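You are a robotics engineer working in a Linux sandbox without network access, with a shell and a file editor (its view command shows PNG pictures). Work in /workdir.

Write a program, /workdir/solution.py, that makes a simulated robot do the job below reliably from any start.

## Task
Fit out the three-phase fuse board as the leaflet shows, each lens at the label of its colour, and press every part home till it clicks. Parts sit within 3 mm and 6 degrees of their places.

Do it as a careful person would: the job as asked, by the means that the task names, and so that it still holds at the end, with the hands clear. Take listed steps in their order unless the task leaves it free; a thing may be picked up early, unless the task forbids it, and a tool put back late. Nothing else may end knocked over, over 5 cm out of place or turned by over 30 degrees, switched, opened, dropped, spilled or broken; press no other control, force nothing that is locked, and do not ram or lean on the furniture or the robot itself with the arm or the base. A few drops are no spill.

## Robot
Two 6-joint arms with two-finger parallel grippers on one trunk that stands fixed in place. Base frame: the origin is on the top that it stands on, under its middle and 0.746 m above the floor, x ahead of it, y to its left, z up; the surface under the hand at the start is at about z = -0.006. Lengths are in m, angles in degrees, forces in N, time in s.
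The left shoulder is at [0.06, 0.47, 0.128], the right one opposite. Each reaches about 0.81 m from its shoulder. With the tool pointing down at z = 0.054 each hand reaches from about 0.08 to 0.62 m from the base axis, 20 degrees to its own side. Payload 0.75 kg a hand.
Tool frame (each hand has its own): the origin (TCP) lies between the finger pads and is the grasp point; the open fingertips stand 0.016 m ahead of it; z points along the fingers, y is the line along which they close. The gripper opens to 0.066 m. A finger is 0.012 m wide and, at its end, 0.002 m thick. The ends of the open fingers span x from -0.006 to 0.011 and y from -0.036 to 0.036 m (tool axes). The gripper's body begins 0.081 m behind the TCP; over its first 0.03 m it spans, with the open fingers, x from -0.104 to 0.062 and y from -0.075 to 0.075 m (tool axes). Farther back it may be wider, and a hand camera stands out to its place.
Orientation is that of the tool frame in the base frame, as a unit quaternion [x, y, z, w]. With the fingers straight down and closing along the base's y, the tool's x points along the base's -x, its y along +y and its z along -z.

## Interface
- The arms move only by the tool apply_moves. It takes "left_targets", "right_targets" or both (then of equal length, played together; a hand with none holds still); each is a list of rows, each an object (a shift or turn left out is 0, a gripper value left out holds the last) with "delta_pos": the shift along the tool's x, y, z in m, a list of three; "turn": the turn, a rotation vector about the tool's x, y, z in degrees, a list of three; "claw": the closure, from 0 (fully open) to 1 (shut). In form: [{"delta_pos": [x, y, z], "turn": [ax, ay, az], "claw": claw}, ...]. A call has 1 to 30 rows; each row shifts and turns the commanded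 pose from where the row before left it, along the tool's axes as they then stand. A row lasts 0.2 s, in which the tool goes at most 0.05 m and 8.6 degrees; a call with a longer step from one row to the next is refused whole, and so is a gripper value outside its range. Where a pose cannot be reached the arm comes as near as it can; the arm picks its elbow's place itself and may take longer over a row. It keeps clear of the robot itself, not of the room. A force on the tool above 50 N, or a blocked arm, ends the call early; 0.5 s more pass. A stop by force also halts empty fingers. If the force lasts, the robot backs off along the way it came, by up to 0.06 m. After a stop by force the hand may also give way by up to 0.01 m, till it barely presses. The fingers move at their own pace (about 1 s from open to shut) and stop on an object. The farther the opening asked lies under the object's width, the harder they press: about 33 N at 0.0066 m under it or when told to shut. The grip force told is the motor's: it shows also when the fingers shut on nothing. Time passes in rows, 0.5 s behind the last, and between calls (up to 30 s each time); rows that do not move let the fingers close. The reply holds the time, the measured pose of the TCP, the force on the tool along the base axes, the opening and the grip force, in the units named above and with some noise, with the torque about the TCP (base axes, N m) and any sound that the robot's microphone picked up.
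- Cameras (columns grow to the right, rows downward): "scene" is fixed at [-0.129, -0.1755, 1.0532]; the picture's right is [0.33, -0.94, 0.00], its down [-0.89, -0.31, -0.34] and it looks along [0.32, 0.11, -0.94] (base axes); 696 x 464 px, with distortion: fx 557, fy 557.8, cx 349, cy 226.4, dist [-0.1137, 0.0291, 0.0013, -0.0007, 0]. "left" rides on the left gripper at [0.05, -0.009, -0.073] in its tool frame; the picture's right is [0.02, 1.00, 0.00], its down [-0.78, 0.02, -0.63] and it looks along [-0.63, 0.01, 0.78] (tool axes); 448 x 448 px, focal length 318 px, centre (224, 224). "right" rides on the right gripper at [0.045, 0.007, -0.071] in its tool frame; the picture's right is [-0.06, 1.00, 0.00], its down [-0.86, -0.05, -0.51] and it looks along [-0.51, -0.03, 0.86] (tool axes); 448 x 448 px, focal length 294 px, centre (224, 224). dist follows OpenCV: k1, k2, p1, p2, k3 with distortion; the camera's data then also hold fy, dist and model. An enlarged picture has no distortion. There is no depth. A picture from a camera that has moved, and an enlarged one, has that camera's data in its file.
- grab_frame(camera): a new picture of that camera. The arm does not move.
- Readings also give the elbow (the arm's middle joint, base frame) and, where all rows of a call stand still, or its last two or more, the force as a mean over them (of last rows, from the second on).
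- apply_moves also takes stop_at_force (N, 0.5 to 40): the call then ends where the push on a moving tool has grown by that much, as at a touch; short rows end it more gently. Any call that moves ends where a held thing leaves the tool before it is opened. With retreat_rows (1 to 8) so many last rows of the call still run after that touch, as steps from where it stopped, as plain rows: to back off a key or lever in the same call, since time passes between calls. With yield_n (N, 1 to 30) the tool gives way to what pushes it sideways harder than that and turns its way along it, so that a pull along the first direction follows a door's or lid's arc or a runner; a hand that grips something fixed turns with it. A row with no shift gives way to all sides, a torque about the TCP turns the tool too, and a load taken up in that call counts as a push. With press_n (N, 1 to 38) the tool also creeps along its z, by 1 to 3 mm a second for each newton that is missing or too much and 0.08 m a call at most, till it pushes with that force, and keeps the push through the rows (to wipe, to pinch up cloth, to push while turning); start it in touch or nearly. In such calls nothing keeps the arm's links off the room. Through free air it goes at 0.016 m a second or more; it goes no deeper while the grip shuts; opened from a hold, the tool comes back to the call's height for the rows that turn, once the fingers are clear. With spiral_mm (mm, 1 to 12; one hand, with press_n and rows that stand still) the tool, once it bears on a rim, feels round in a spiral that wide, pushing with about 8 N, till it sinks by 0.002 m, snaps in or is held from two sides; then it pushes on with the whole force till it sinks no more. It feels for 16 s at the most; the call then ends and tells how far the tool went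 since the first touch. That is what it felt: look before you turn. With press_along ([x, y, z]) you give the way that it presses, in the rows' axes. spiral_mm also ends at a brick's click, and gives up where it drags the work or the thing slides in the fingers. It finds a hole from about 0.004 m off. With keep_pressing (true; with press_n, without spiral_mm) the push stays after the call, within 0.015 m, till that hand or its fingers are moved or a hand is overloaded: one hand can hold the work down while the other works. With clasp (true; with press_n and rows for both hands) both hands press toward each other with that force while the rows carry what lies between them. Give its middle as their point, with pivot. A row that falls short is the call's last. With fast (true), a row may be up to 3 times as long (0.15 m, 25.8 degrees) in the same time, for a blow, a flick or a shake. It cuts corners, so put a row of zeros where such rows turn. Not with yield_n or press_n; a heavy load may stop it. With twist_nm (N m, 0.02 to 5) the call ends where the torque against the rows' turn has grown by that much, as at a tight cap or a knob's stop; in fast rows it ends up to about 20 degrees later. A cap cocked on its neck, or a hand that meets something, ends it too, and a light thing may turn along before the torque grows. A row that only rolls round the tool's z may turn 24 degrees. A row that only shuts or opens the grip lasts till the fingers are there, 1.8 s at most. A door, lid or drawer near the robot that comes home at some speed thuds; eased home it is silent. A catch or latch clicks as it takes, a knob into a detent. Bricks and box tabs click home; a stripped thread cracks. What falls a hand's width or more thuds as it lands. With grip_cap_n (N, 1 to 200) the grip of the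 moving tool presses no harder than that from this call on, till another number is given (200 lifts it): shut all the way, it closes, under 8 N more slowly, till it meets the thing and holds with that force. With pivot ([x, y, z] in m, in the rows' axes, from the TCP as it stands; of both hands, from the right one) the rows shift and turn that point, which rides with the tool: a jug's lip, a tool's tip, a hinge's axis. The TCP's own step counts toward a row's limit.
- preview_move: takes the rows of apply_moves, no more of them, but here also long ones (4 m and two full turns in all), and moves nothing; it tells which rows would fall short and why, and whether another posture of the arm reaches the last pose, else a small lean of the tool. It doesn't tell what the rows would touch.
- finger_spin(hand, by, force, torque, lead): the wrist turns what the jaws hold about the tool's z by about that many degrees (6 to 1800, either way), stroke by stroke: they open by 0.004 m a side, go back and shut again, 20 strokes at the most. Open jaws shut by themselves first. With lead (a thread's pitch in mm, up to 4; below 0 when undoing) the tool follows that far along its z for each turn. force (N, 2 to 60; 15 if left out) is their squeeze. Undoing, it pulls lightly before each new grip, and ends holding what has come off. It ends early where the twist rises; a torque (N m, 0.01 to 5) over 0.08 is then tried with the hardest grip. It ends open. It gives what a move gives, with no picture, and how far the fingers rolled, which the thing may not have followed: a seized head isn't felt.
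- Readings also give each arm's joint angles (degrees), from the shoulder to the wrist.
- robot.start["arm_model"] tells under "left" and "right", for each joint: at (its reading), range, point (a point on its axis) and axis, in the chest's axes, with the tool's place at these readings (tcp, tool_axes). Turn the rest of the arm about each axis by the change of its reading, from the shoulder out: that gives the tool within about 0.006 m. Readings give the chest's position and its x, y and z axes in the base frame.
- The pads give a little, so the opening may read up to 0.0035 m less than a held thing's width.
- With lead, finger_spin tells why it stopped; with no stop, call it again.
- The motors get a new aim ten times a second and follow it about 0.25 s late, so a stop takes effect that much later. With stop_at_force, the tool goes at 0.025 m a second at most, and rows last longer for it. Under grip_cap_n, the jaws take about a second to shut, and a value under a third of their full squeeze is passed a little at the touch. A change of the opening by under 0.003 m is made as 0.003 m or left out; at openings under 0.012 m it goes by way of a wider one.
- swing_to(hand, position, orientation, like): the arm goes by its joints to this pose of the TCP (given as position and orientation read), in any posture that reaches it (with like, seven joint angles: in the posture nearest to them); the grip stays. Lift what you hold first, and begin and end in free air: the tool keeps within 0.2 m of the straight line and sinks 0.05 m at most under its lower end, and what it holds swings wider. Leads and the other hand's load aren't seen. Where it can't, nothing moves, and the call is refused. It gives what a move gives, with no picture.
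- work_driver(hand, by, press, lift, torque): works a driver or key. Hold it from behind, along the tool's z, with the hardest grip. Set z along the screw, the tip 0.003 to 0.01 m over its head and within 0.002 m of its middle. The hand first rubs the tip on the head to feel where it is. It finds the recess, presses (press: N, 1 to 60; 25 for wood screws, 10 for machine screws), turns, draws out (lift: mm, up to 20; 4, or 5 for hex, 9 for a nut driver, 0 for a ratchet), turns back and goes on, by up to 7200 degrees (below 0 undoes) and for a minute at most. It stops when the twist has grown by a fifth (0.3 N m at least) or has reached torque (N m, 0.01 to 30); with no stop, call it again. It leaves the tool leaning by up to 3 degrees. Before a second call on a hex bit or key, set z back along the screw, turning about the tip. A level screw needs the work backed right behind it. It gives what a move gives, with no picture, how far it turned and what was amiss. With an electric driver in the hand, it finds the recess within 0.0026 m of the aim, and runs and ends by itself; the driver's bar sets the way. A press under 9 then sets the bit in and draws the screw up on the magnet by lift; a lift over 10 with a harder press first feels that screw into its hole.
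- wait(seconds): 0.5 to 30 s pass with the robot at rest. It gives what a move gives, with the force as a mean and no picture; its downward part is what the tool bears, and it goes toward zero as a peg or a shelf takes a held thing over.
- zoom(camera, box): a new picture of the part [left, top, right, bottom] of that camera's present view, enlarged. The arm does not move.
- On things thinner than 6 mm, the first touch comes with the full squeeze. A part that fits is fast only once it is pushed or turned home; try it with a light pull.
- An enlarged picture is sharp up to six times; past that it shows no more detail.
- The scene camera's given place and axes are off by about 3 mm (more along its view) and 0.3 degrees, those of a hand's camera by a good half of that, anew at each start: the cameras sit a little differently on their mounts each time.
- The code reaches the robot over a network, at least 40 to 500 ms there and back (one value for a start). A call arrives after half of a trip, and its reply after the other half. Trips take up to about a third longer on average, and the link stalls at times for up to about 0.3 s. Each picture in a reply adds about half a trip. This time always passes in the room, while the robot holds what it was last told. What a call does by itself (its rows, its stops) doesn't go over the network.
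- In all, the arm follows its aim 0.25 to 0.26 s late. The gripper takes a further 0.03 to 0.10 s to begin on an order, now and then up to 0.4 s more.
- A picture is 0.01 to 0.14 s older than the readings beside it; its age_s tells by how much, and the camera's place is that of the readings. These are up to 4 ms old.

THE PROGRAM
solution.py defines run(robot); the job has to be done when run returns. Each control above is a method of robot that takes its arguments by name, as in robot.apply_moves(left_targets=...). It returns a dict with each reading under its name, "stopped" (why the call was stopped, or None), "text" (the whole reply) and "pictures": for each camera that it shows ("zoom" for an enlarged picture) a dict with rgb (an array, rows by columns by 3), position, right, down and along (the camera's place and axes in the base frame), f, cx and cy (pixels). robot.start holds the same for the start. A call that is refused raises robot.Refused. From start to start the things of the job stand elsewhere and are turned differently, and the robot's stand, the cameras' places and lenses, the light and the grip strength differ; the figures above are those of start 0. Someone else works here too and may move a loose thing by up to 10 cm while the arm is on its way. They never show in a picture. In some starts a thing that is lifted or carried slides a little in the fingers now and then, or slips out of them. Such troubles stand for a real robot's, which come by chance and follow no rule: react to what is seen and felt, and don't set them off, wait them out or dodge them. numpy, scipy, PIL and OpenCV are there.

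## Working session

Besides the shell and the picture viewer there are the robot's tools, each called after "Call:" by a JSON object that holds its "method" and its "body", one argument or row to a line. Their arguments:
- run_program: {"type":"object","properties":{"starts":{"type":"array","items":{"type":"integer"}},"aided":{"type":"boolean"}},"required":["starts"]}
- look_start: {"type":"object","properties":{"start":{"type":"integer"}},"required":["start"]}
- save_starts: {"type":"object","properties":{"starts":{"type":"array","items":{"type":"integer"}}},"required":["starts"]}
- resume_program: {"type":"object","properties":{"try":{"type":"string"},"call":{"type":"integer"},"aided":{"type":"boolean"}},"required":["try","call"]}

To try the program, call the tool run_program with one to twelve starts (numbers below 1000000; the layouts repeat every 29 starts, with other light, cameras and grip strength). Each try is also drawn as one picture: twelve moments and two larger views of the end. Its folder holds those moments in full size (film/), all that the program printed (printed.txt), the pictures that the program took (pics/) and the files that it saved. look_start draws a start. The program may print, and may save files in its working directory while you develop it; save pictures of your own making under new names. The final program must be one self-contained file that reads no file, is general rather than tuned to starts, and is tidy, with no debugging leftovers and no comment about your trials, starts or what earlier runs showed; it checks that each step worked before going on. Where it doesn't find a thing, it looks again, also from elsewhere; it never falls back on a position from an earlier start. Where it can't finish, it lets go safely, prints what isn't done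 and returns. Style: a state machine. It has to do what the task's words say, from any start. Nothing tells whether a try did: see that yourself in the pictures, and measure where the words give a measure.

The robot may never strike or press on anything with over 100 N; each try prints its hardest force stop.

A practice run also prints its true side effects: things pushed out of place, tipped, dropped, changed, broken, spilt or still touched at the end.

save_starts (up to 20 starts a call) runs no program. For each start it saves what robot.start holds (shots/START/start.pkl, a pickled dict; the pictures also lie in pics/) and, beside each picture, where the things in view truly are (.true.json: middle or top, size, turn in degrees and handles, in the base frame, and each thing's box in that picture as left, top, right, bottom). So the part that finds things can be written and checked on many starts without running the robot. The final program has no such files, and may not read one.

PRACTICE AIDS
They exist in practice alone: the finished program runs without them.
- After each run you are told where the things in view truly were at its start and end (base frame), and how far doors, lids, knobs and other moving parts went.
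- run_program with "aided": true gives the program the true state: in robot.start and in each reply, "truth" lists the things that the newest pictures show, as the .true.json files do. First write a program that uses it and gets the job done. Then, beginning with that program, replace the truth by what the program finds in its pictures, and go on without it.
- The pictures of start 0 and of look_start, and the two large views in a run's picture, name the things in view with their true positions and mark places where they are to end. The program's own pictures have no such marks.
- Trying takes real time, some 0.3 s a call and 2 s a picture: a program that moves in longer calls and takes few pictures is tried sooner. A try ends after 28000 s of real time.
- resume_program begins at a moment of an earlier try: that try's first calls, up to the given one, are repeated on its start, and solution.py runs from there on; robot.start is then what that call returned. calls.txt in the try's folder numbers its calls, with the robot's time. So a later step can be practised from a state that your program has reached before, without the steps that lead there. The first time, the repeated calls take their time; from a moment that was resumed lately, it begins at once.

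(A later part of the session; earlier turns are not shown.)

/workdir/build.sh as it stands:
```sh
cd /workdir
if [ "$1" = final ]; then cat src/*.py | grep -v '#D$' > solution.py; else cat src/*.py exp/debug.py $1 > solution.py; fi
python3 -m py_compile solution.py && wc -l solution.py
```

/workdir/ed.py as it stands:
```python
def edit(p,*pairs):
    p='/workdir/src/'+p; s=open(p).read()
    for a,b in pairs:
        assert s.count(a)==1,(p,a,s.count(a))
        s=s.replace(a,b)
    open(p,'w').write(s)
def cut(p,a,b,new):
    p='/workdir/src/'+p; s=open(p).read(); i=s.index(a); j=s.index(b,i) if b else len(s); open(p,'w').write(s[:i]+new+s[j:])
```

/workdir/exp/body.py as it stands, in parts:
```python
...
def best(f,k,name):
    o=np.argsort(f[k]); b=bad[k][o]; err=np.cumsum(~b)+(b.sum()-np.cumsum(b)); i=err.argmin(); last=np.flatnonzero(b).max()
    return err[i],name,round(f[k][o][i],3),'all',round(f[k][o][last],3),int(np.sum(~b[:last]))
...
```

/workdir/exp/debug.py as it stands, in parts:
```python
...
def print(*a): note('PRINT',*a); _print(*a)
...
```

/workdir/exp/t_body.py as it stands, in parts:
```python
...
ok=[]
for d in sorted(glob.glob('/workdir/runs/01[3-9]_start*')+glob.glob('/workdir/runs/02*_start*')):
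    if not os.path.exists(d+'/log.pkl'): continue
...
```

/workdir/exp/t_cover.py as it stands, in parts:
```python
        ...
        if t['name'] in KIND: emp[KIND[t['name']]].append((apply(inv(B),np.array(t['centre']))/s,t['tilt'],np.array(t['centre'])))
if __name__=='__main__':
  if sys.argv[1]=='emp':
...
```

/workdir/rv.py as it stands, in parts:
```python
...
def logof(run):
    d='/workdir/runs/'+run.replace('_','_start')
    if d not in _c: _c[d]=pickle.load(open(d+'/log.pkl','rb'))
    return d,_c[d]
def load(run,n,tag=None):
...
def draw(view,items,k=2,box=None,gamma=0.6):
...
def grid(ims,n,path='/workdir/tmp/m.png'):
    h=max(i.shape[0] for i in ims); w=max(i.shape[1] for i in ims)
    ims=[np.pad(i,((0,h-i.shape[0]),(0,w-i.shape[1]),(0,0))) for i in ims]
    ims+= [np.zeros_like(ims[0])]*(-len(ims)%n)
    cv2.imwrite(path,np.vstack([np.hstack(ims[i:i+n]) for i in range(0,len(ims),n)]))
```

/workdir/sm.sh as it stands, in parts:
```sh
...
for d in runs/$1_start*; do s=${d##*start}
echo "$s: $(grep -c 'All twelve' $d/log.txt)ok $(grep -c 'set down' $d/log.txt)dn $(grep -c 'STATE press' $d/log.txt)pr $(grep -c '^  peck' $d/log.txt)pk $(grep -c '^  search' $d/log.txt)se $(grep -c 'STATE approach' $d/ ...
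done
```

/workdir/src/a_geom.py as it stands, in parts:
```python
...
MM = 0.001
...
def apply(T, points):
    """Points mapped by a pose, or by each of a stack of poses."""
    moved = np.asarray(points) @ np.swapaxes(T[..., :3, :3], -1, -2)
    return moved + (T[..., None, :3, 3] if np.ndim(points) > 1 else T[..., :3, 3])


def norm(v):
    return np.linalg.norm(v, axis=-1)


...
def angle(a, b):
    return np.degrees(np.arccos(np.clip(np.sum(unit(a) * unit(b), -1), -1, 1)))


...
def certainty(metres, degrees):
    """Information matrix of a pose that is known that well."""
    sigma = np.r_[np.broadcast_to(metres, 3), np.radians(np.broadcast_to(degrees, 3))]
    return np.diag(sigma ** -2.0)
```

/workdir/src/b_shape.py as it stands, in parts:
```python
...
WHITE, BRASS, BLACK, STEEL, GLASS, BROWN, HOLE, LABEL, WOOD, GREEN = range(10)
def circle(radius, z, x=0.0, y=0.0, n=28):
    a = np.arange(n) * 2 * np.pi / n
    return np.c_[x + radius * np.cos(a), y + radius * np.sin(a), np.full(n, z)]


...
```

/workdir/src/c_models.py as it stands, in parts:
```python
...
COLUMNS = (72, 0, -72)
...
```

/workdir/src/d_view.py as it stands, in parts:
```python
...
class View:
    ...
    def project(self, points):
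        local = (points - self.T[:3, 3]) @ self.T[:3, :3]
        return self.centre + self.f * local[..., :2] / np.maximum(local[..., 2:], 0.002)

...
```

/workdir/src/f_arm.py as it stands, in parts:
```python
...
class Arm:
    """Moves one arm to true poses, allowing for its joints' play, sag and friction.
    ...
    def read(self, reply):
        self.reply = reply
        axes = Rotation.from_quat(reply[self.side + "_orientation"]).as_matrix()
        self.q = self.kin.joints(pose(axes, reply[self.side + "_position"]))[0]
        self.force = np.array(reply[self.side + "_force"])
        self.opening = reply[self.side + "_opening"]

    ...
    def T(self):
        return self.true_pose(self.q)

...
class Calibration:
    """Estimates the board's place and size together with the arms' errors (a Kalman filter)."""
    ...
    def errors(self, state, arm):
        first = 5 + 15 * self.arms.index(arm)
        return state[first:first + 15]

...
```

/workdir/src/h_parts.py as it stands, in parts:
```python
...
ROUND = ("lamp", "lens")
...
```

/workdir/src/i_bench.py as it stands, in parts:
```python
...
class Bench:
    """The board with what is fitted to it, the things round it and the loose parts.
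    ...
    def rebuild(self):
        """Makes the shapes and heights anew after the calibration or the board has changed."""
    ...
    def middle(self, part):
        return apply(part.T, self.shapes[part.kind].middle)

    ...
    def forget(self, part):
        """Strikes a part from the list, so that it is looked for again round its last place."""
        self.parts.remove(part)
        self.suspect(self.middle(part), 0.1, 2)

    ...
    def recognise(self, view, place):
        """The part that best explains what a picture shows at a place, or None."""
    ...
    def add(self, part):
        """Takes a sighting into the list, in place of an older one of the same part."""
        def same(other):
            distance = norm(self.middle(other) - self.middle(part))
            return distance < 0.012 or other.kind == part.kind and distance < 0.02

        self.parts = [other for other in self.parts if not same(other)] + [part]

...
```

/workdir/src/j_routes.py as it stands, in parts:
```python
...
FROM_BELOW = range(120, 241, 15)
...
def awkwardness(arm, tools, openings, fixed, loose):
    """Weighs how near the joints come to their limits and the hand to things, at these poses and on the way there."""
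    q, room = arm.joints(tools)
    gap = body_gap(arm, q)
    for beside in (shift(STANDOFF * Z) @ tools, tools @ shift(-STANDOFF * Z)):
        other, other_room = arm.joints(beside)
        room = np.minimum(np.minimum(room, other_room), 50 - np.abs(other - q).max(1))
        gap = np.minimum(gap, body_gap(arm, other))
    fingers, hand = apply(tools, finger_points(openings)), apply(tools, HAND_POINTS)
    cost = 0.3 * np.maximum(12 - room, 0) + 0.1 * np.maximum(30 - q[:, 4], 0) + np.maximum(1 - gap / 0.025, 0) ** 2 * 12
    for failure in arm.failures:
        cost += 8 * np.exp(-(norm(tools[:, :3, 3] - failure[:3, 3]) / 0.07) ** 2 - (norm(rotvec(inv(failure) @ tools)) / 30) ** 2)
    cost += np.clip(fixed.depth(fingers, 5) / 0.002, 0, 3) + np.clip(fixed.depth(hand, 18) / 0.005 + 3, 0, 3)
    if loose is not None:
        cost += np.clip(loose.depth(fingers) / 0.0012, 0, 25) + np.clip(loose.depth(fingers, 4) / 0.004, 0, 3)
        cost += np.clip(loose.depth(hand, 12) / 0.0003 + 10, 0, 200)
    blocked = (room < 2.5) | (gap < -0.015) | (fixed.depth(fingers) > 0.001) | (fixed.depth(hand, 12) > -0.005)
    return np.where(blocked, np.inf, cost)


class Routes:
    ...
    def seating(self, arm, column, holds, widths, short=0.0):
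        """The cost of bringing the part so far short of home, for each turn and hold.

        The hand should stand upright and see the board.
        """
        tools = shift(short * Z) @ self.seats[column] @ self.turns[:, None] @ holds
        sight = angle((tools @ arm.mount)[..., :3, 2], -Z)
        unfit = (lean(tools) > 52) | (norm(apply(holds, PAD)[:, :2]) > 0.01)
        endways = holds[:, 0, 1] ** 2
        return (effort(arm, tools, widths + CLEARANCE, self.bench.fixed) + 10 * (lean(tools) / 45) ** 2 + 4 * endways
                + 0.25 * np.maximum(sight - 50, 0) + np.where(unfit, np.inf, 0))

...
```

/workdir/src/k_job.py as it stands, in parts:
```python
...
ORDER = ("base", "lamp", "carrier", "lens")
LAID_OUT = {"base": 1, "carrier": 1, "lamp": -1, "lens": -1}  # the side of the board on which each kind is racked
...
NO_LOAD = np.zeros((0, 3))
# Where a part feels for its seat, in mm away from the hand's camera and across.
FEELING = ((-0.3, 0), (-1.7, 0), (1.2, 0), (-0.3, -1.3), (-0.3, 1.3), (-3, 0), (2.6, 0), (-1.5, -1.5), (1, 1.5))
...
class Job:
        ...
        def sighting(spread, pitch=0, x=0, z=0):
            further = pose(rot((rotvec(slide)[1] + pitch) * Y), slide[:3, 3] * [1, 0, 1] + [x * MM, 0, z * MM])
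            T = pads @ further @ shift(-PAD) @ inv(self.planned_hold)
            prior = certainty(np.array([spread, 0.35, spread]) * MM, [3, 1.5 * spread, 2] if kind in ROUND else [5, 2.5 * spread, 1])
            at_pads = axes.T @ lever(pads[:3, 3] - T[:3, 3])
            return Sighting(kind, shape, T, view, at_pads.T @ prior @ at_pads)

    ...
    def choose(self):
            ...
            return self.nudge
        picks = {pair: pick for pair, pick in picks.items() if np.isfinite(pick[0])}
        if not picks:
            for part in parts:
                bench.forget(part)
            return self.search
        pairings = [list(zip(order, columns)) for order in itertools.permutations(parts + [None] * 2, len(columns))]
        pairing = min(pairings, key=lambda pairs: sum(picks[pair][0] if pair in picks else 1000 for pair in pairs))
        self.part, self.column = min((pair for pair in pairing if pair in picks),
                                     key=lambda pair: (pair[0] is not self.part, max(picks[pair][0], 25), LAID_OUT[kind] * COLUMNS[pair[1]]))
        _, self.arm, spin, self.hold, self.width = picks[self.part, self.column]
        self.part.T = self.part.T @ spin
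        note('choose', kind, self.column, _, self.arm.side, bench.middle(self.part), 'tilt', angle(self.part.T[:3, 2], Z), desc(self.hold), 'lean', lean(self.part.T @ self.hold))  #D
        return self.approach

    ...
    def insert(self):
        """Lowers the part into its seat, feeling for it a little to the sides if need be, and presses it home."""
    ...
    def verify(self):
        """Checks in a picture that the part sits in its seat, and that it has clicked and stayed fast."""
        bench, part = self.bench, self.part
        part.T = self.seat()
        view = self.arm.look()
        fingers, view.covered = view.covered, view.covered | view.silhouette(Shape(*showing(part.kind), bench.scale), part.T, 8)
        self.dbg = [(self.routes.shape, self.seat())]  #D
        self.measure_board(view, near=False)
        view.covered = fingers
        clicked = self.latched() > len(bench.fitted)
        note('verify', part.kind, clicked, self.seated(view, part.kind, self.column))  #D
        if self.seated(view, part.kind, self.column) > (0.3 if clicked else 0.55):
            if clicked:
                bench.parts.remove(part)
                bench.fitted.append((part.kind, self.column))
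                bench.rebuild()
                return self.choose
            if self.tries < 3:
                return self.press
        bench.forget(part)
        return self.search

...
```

View /workdir/tmp/m.png

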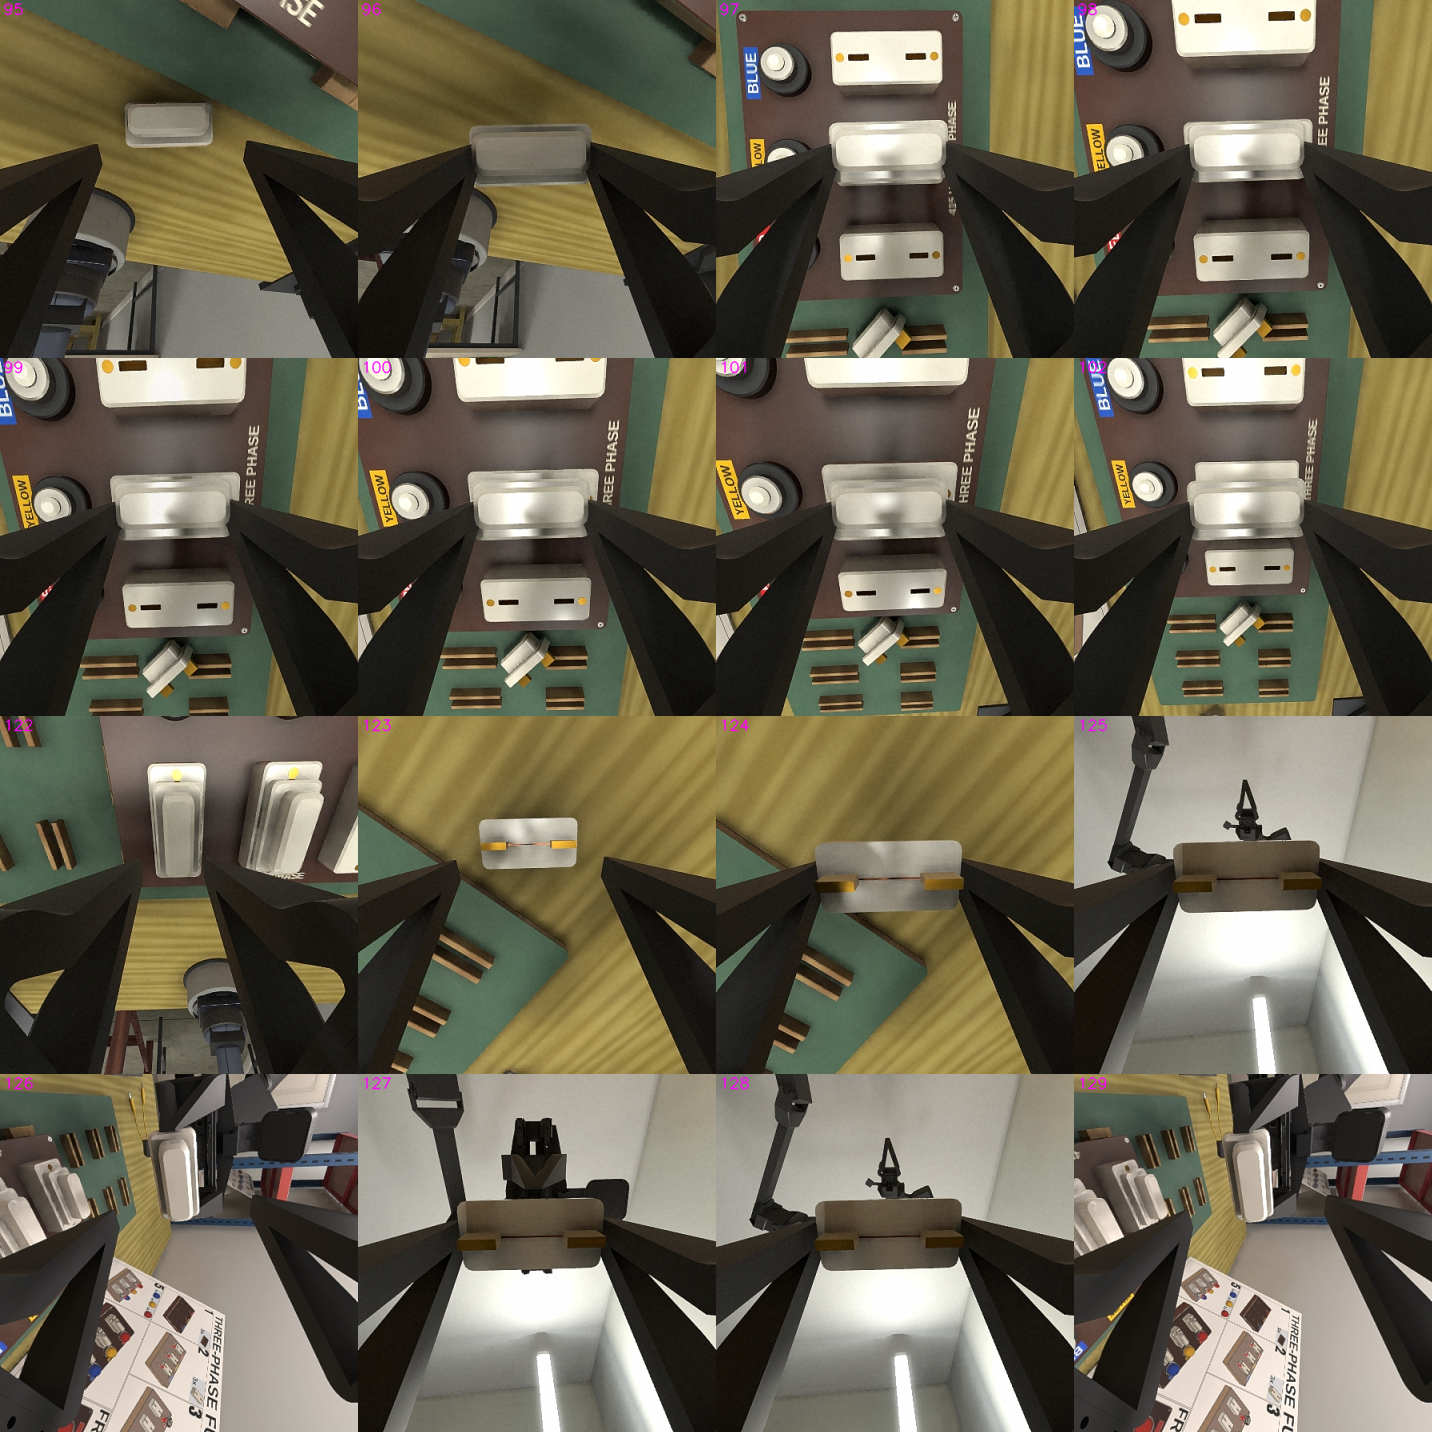

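```bash
cd /workdir && grep -h "  verify" runs/01[5-8]*/log.txt runs/020*/log.txt | awk '{k=$2" "$3; n[k]++; if(!(k in lo)||$4<lo[k])lo[k]=$4; if($3=="False") s[k]=s[k]" "$4} END{for(k in n)print k,n[k],lo[k],s[k]}'; for f in runs/01[5-8]*/log.txt; do grep -h "  verify" $f | awk -v f=$f '{if($3=="False"&&p=="False")print f,$0; p=$3}'; done; grep -n "def recognise" -A32 src/i_bench.py; grep -n "def approach" -A22 src/k_job.py
cat > exp/t_rival.py <<'EOF'
import sys; sys.path.insert(0,'/workdir')
from rv import *
from multiprocessing import Pool
import re
def one(d):
    run=d.split('/')[-1].replace('start',''); out=[]
    lines=open(d+'/log.txt').read().split('\n'); kind=None
    for i,l in enumerate(lines):
        if l.startswith('  choose'): kind=l.split()[1]
        if l.startswith('  refit') and 'STATE approach' in ' '.join(lines[i-2:i]):
            sc=float(l.split()[1]); nxt=[x for x in lines[i:] if 'STATE' in x][0]
            out.append((run,int(nxt.split()[0]),kind,sc,float(l.split()[2]),nxt.split()[-1]))
    return out
ds=[d for d in sorted(glob.glob('/workdir/runs/01[5-8]_start*')+glob.glob('/workdir/runs/02*_start*')) if os.path.exists(d+'/log.pkl')]
al=sum(map(one,ds),[])
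pickle.dump(al,open('/workdir/tmp/refits.pkl','wb'))
for k in ORDER:
    s=np.array([a[3] for a in al if a[2]==k]); print(k,len(s),np.percentile(s,[2,5,10,25,50]),((s<0.92)&(s>=0.66)).sum())
EOF
python3 exp/t_rival.py; nproc
```

```text
carrier False 3 0.55  0.69 0.55 0.65
lens False 13 0.91  1 0.91 1 1 1 0.97 1 0.99 0.96 1 0.99 1 1
base False 3 0.01  0.69 0.7 0.01
carrier True 122 0.43 
lamp True 123 0.65 
lamp False 25 0.74  0.8 0.76 0.9 0.87 0.92 0.91 0.91 0.85 0.84 0.91 0.87 0.74 0.92 0.97 0.95 0.93 0.91 0.85 0.89 0.89 0.88 0.88 0.89 0.92 0.95
lens True 120 0.93 
base True 123 0.9 
85:    def recognise(self, view, place):
86-        """The part that best explains what a picture shows at a place, or None."""
87-        spot, around = view.project(place), self.fixed.height(place + circle(0.014, 0, n=24), 4)
88-        found = []
89-        for kind, shape in self.shapes.items():
90-            for T in guesses(kind, shape, view, spot, np.percentile(around, 25)):
91-                sighting = Sighting(kind, shape, T, view, certainty([0.01, 0.01, 0.006], 3 if kind in ROUND else 8))
92-                propped = np.abs(angle(sighting.T[:3, 2], Z) - LEVEL_RESTS[kind]).min()
93-                sighting.evidence -= min(propped / 20, 1) * (5 if np.ptp(around) > 0.005 else 20)
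94-                found.append(sighting)
95-        best = max(found, key=lambda each: each.evidence, default=None)
96-        if best: note('recognise', best.kind, angle(best.T[:3, 2], Z), best.score, best.evidence, best.share, place); show(view, [(self.shapes[best.kind], best.T)], 'zoom')  #D
97-        if best is None or best.score < 0.66 or best.evidence < 30 or best.share < 0.7:
98-            return None
99-        inside = view.silhouette(self.shapes[best.kind], best.T) > 0
100-        if any(view.silhouette(self.shapes[part.kind], part.T)[inside].mean() > 0.5 for part in self.parts
101-               if part.score > best.score + 0.15 and norm(self.middle(part) - place) < 0.08):
102-            return None
103-        hull, ray = apply(best.T, self.shapes[best.kind].hull), view.rays(spot)
104-        rise = np.clip(0, self.fixed.depth(hull, -6), self.fixed.depth(hull, 6) + 0.004)
105-        best.T = shift(ray * rise / ray[2]) @ best.T
106-        return best
107-
108-    def add(self, part):
109-        """Takes a sighting into the list, in place of an older one of the same part."""
110-        def same(other):
111-            distance = norm(self.middle(other) - self.middle(part))
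112-            return distance < 0.012 or other.kind == part.kind and distance < 0.02
113-
114-        self.parts = [other for other in self.parts if not same(other)] + [part]
115-
116-    def scan(self, view, focus):
117-        """Brings the loose parts round focus up to date from a picture, and from enlargements of what stands out in it."""
292:    def approach(self):
293-        """Brings the open hand before the part and makes sure that it still lies there.
294-
295-        sunk is how much lower than reckoned the ground under the part looks from here.
296-        """
297-        arm, part = self.arm, self.part
298-        self.picks += 1
299-        self.reach(arm, part.T @ self.hold @ shift(-STANDOFF * Z), opening=WIDEST)
300-        view = arm.look()
301-        sighting = self.refit(view, part.T, 16, 12, certainty(0.01, 3 if part.kind in ROUND else 8))
302-        self.sunk = max(self.bench.fixed.depth(apply(sighting.T, self.routes.shape.hull), -6), 0)
303-        change = difference(shift(self.sunk * Z) @ sighting.T, part.T)
304-        note('refit', sighting.score, sighting.evidence, sighting.share, change[:3] / MM, np.degrees(change[3:]), self.sunk / MM); show(view, [(self.routes.shape, sighting.T)], 'refit')  #D
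305-        if sighting.score < 0.66 or sighting.share < 0.5 or sighting.colour != part.colour:
306-            self.bench.forget(part)
307-            return self.search
308-        part.T = shift(self.sunk * Z) @ sighting.T
309-        as_planned = norm(change[:3]) < 0.002 and norm(change[3:]) < np.radians(3)
310-        return self.grasp if as_planned or self.routes.still_good(part, arm, self.hold, self.width) else self.choose
311-
312-    def close_on(self, arm, T, width):
313-        """Moves the open fingers round the part and shuts them; returns whether they hold it as planned."""
314-        self.move(arm, T @ shift(-0.032 * Z), opening=width + CLEARANCE, learn=True)
base 184 [0.39 0.91 0.96 0.98 1.  ] 3
lamp 142 [0.06 0.77 0.81 0.84 0.86] 122
carrier 255 [0.68 0.78 0.85 0.91 0.94] 72
lens 133 [0.89 0.97 0.98 1.   1.  ] 2
2
```

```bash
cd /workdir && cat > exp/t_rival2.py <<'EOF'
import sys,time; sys.path.insert(0,'/workdir')
from rv import *
def benchof(run,rec):
    d,L=logof(run)
    class R: start=L['start']
    arms=[Arm(R,'left'),Arm(R,'right')]
    c=Calibration(arms,np.eye(4),1); c.state=rec['cal']
    b=Bench(arms,c); b.fitted=rec['fitted']; b.leaflet=rec['leaflet']; b.rebuild(); return b
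if __name__=='__main__':
  al=pickle.load(open('/workdir/tmp/refits.pkl','rb'))
  ims=[]
  for run,n,kind,sc,ev,nx in al:
    if not 0.66<=sc<(0.8 if kind=='lamp' else 0.9): continue
    v,rec=load(run,n,'refit'); b=benchof(run,rec); T=rec['items'][0]; sh=b.shapes[kind]
    t=time.process_time(); r=b.recognise(v,apply(T,sh.middle)); t=time.process_time()-t
    s=f'{run} {n} {kind} tilt {angle(T[:3,2],Z):.0f} {sc} {ev} {nx} | '
    if r: s+=f'{r.kind} {angle(r.T[:3,2],Z):.0f} dz{angle(r.T[:3,2],T[:3,2]):.0f} d{norm(b.middle(r)-apply(T,sh.middle))/MM:.0f} {r.score:.2f} {r.evidence:.0f} {"<<<" if r.evidence>ev and r.score>sc+0.03 else ""}'
    print(s,f'{t:.1f}s',flush=True)
    if r and r.evidence>ev and r.score>sc+0.03:
        im=draw(v,[(sh,T),(b.shapes[r.kind],r.T)],box=(v.project(apply(T,sh.middle)),100)); cv2.putText(im,f'{run} {n}',(5,20),0,0.6,(0,255,0),2); ims.append(im)
  grid(ims,4)
EOF
python3 exp/t_rival2.py
```

```text
015_1 239 carrier tilt 111 0.83 107.3 grasp | carrier 111 dz0 d6 0.83 101  1.0s
015_11 293 carrier tilt 107 0.88 143.8 grasp | carrier 110 dz2 d3 0.94 141  0.8s
015_11 392 carrier tilt 113 0.85 97.0 grasp | carrier 111 dz2 d3 0.85 88  0.9s
015_12 288 carrier tilt 112 0.87 97.1 grasp | base 1 dz111 d18 0.74 103  0.9s
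015_12 302 carrier tilt 43 0.86 117.0 grasp | carrier 43 dz3 d4 0.87 106  0.9s
015_13 344 carrier tilt 111 0.88 124.5 grasp | carrier 111 dz0 d1 0.87 127  0.9s
015_2 181 lamp tilt 2 0.79 164.6 grasp | lamp 0 dz2 d0 0.80 170  0.9s
015_2 303 carrier tilt 112 0.89 112.6 grasp | carrier 113 dz1 d5 0.89 105  0.9s
015_28 193 lamp tilt 0 0.79 160.6 grasp | lamp 0 dz0 d0 0.79 163  0.9s
015_28 222 lamp tilt 4 0.78 157.3 grasp | lamp 4 dz1 d1 0.78 157  0.9s
015_28 250 carrier tilt 110 0.77 76.1 grasp | carrier 112 dz2 d2 0.79 77  0.9s
015_28 306 carrier tilt 112 0.87 88.2 grasp | carrier 113 dz1 d12 0.87 77  0.9s
015_3 317 carrier tilt 111 0.89 109.7 grasp |  0.9s
015_5 343 carrier tilt 95 0.8 99.5 grasp | carrier 102 dz8 d2 0.83 109  0.9s
015_5 486 carrier tilt 179 0.89 129.3 grasp | carrier 179 dz0 d2 0.89 128  0.8s
015_5 500 carrier tilt 111 0.78 85.9 grasp | carrier 111 dz0 d3 0.78 83  0.9s
015_6 266 carrier tilt 111 0.68 71.0 grasp | carrier 111 dz0 d6 0.68 66  0.9s
015_6 308 carrier tilt 106 0.88 122.7 grasp | carrier 112 dz6 d6 0.90 124  0.8s
015_8 281 carrier tilt 111 0.73 80.6 grasp | carrier 37 dz74 d33 0.71 62  0.8s
015_8 307 carrier tilt 110 0.88 109.2 grasp | carrier 110 dz0 d3 0.87 106  0.9s
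015_8 362 carrier tilt 111 0.81 97.1 grasp | carrier 111 dz0 d6 0.82 85  0.9s
015_8 414 carrier tilt 110 0.81 88.1 grasp | carrier 110 dz0 d4 0.81 85  0.9s
016_40 388 carrier tilt 43 0.89 121.9 grasp | carrier 43 dz5 d4 0.94 117  0.8s
016_41 305 carrier tilt 103 0.88 99.0 grasp |  0.9s
016_41 361 carrier tilt 112 0.88 99.2 grasp | carrier 112 dz0 d8 0.88 89  0.9s
016_42 273 carrier tilt 43 0.89 129.6 grasp | carrier 43 dz0 d2 0.90 118  0.8s
016_42 317 carrier tilt 43 0.88 127.5 grasp | carrier 43 dz4 d2 0.90 117  0.8s
016_43 70 base tilt 94 0.84 142.9 grasp | base 90 dz176 d13 0.85 142  0.7s
016_43 357 carrier tilt 111 0.78 87.4 grasp | carrier 112 dz1 d8 0.78 77  0.9s
016_44 304 carrier tilt 111 0.78 98.7 grasp | carrier 112 dz1 d2 0.79 88  0.8s
016_45 503 carrier tilt 113 0.89 100.3 grasp | carrier 113 dz1 d0 0.89 103  0.9s
016_47 251 lamp tilt 0 0.79 171.1 grasp | lamp 0 dz0 d2 0.79 171  0.8s
016_47 337 carrier tilt 43 0.89 115.2 grasp | carrier 43 dz0 d3 0.89 115  0.8s
016_49 399 carrier tilt 111 0.8 84.6 grasp | carrier 111 dz0 d6 0.80 81  0.9s
016_50 446 lens tilt 180 0.83 85.5 grasp | lens 180 dz1 d0 0.81 86  0.8s
017_46 403 carrier tilt 112 0.74 76.6 grasp | carrier 112 dz0 d4 0.74 75  0.8s
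017_51 389 carrier tilt 111 0.78 85.0 grasp | carrier 112 dz1 d4 0.78 83  0.8s
017_52 245 lamp tilt 1 0.79 171.4 grasp | lamp 1 dz0 d1 0.79 170  0.8s
017_52 388 carrier tilt 113 0.88 103.1 choose | carrier 113 dz1 d0 0.88 102  0.8s
017_52 390 carrier tilt 112 0.85 99.8 grasp | carrier 112 dz1 d0 0.86 107  0.8s
017_53 188 lamp tilt 2 0.77 161.8 grasp | lamp 2 dz0 d2 0.77 162  0.8s
017_53 350 carrier tilt 116 0.66 67.2 search |  0.8s
017_57 242 carrier tilt 112 0.77 80.5 grasp | carrier 112 dz0 d0 0.78 86  0.9s
017_57 282 carrier tilt 111 0.89 116.1 grasp | carrier 111 dz0 d1 0.89 115  0.8s
017_57 400 lens tilt 179 0.83 76.9 grasp | lens 180 dz0 d0 0.83 78  0.8s
017_58 189 lamp tilt 1 0.79 171.0 grasp | lamp 0 dz0 d1 0.79 171  0.8s
017_58 325 carrier tilt 98 0.82 114.0 grasp | carrier 99 dz0 d2 0.82 111  0.7s
017_60 260 carrier tilt 111 0.88 121.5 grasp | carrier 111 dz0 d3 0.88 118  0.8s
017_61 279 carrier tilt 107 0.87 115.9 grasp | carrier 107 dz0 d1 0.87 115  0.8s
017_61 380 carrier tilt 111 0.89 109.7 grasp | carrier 112 dz2 d13 0.81 82  0.9s
018_62 400 carrier tilt 71 0.86 114.9 grasp | carrier 46 dz26 d10 0.75 81  0.8s
018_62 428 carrier tilt 58 0.79 99.0 choose | carrier 76 dz18 d2 0.97 128 <<< 0.7s
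018_63 295 carrier tilt 43 0.89 127.6 grasp | carrier 43 dz1 d4 0.90 113  0.8s
018_63 360 carrier tilt 109 0.84 113.8 grasp | carrier 109 dz1 d4 0.84 108  0.8s
018_65 204 lamp tilt 126 0.77 70.5 grasp | lamp 131 dz5 d6 0.77 61  0.8s
018_65 361 carrier tilt 112 0.84 88.4 grasp | base 177 dz65 d69 0.70 95  0.9s
018_65 403 carrier tilt 116 0.82 109.2 grasp |  0.9s
020_75 378 carrier tilt 113 0.8 88.2 grasp | carrier 113 dz0 d0 0.79 87  0.9s
020_75 391 carrier tilt 45 0.88 128.9 grasp | carrier 43 dz2 d8 0.92 125  0.8s
020_77 125 base tilt 155 0.88 172.7 grasp | base 23 dz177 d7 0.97 237 <<< 0.8s
```

```bash
cd /workdir && PYTHONPATH=. python3 - <<'EOF'
from ed import *
edit('i_bench.py',("part.score > best.score + 0.15 and","part.score > best.score + 0.05 and"))
edit('k_job.py',("""        if sighting.score < 0.66 or sighting.share < 0.5 or sighting.colour != part.colour:
            self.bench.forget(part)
            return self.search
""","""        part.score = sighting.score
        rival = self.bench.recognise(view, self.bench.middle(part)) if sighting.score < 0.93 else None
        if rival and rival.score > max(sighting.score + 0.05, 0.9) and rival.evidence > sighting.evidence + 15:
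            self.bench.forget(part)
            self.bench.add(rival)
            return self.choose
        if sighting.score < 0.66 or sighting.share < 0.5 or sighting.colour != part.colour:
            self.bench.forget(part)
            return self.search
"""),
("makes sure that it still lies there.","makes sure that it lies as it was taken to."),
("            if self.tries < 3:\n                return self.press","            if self.tries < 2:\n                return self.press"))
edit('j_routes.py',("np.maximum(1 - gap / 0.025, 0) ** 2 * 12","np.maximum(1 - gap / 0.024, 0) ** 2 * 30"),("+ 4 * endways","+ 8 * endways"))
EOF
bash build.sh; awk 'length($0)>130 {print FILENAME": "FNR": "length($0)}' src/*.py | while read l; do f=$(echo $l | cut -d: -f1); n=$(echo $l | cut -d: -f2); sed -n "${n// /}p" $f | grep -v '#D$'; done
```

```text
2032 solution.py
    "lamp": [(circle(18.85, 7.8), BLACK, 1), (circle(17.8, 9), BLACK, 1), (circle(11.95, 15.8), STEEL, 1), (circle(11, 17), BLACK, 1)],
    "base": [((0, 0, 13), Y, 36, 2, FROM_ABOVE, 0), ((0, 0, 19), Y, 36, 2, FROM_ABOVE, 1.5), ((0, 0, 10), Y, 36, 2, FROM_BELOW, 1)]
            prior = certainty(np.array([spread, 0.35, spread]) * MM, [3, 1.5 * spread, 2] if kind in ROUND else [5, 2.5 * spread, 1])
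            for distance, x, y in ((0.32, 0.4, 0), (0.2, 0.1, -0.7), (0.2, -0.2, 0), (0.34, 0, -0.2), (0.26, 0.3, -0.3), (0.3, 0, 0)):
                                     key=lambda pair: (pair[0] is not self.part, max(picks[pair][0], 25), LAID_OUT[kind] * COLUMNS[pair[1]]))
```

```bash
cd /workdir && PYTHONPATH=. python3 - <<'EOF'
from ed import *
edit('c_models.py',("(circle(17.8, 9), BLACK, 1), (circle(11.95, 15.8)","(circle(17.8, 9), BLACK, 1),\n             (circle(11.95, 15.8)"))
edit('j_routes.py',("FROM_ABOVE, 1.5), ((0, 0, 10), Y, 36, 2, FROM_BELOW, 1)]","FROM_ABOVE, 1.5),\n             ((0, 0, 10), Y, 36, 2, FROM_BELOW, 1)]"))
edit('k_job.py',("""            prior = certainty(np.array([spread, 0.35, spread]) * MM, [3, 1.5 * spread, 2] if kind in ROUND else [5, 2.5 * spread, 1])
""","""            rocking = [3, 1.5 * spread, 2] if kind in ROUND else [5, 2.5 * spread, 1]
            prior = certainty(np.array([spread, 0.35, spread]) * MM, rocking)
"""),
("in ((0.32, 0.4, 0), (0.2, 0.1, -0.7), (0.2, -0.2, 0), (0.34, 0, -0.2), (0.26, 0.3, -0.3), (0.3, 0, 0)):","in BOARD_VIEWS:"),
("# Where a part feels for its seat,","""# The distances (m) and the slants, ahead and outward, at which an arm looks at the board to learn its own errors.
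BOARD_VIEWS = ((0.32, 0.4, 0), (0.2, 0.1, -0.7), (0.2, -0.2, 0), (0.34, 0, -0.2), (0.26, 0.3, -0.3), (0.3, 0, 0))
# Where a part feels for its seat,"""),
("""        self.part, self.column = min((pair for pair in pairing if pair in picks),
                                     key=lambda pair: (pair[0] is not self.part, max(picks[pair][0], 25), LAID_OUT[kind] * COLUMNS[pair[1]]))
""","""        self.part, self.column = min(
            (pair for pair in pairing if pair in picks),
            key=lambda pair: (pair[0] is not self.part, max(picks[pair][0], 25), LAID_OUT[kind] * COLUMNS[pair[1]]))
"""),
("makes sure that it lies as it was taken to.","checks from close by what it is and how it lies."))
EOF
bash build.sh
```

```text
2038 solution.py
```

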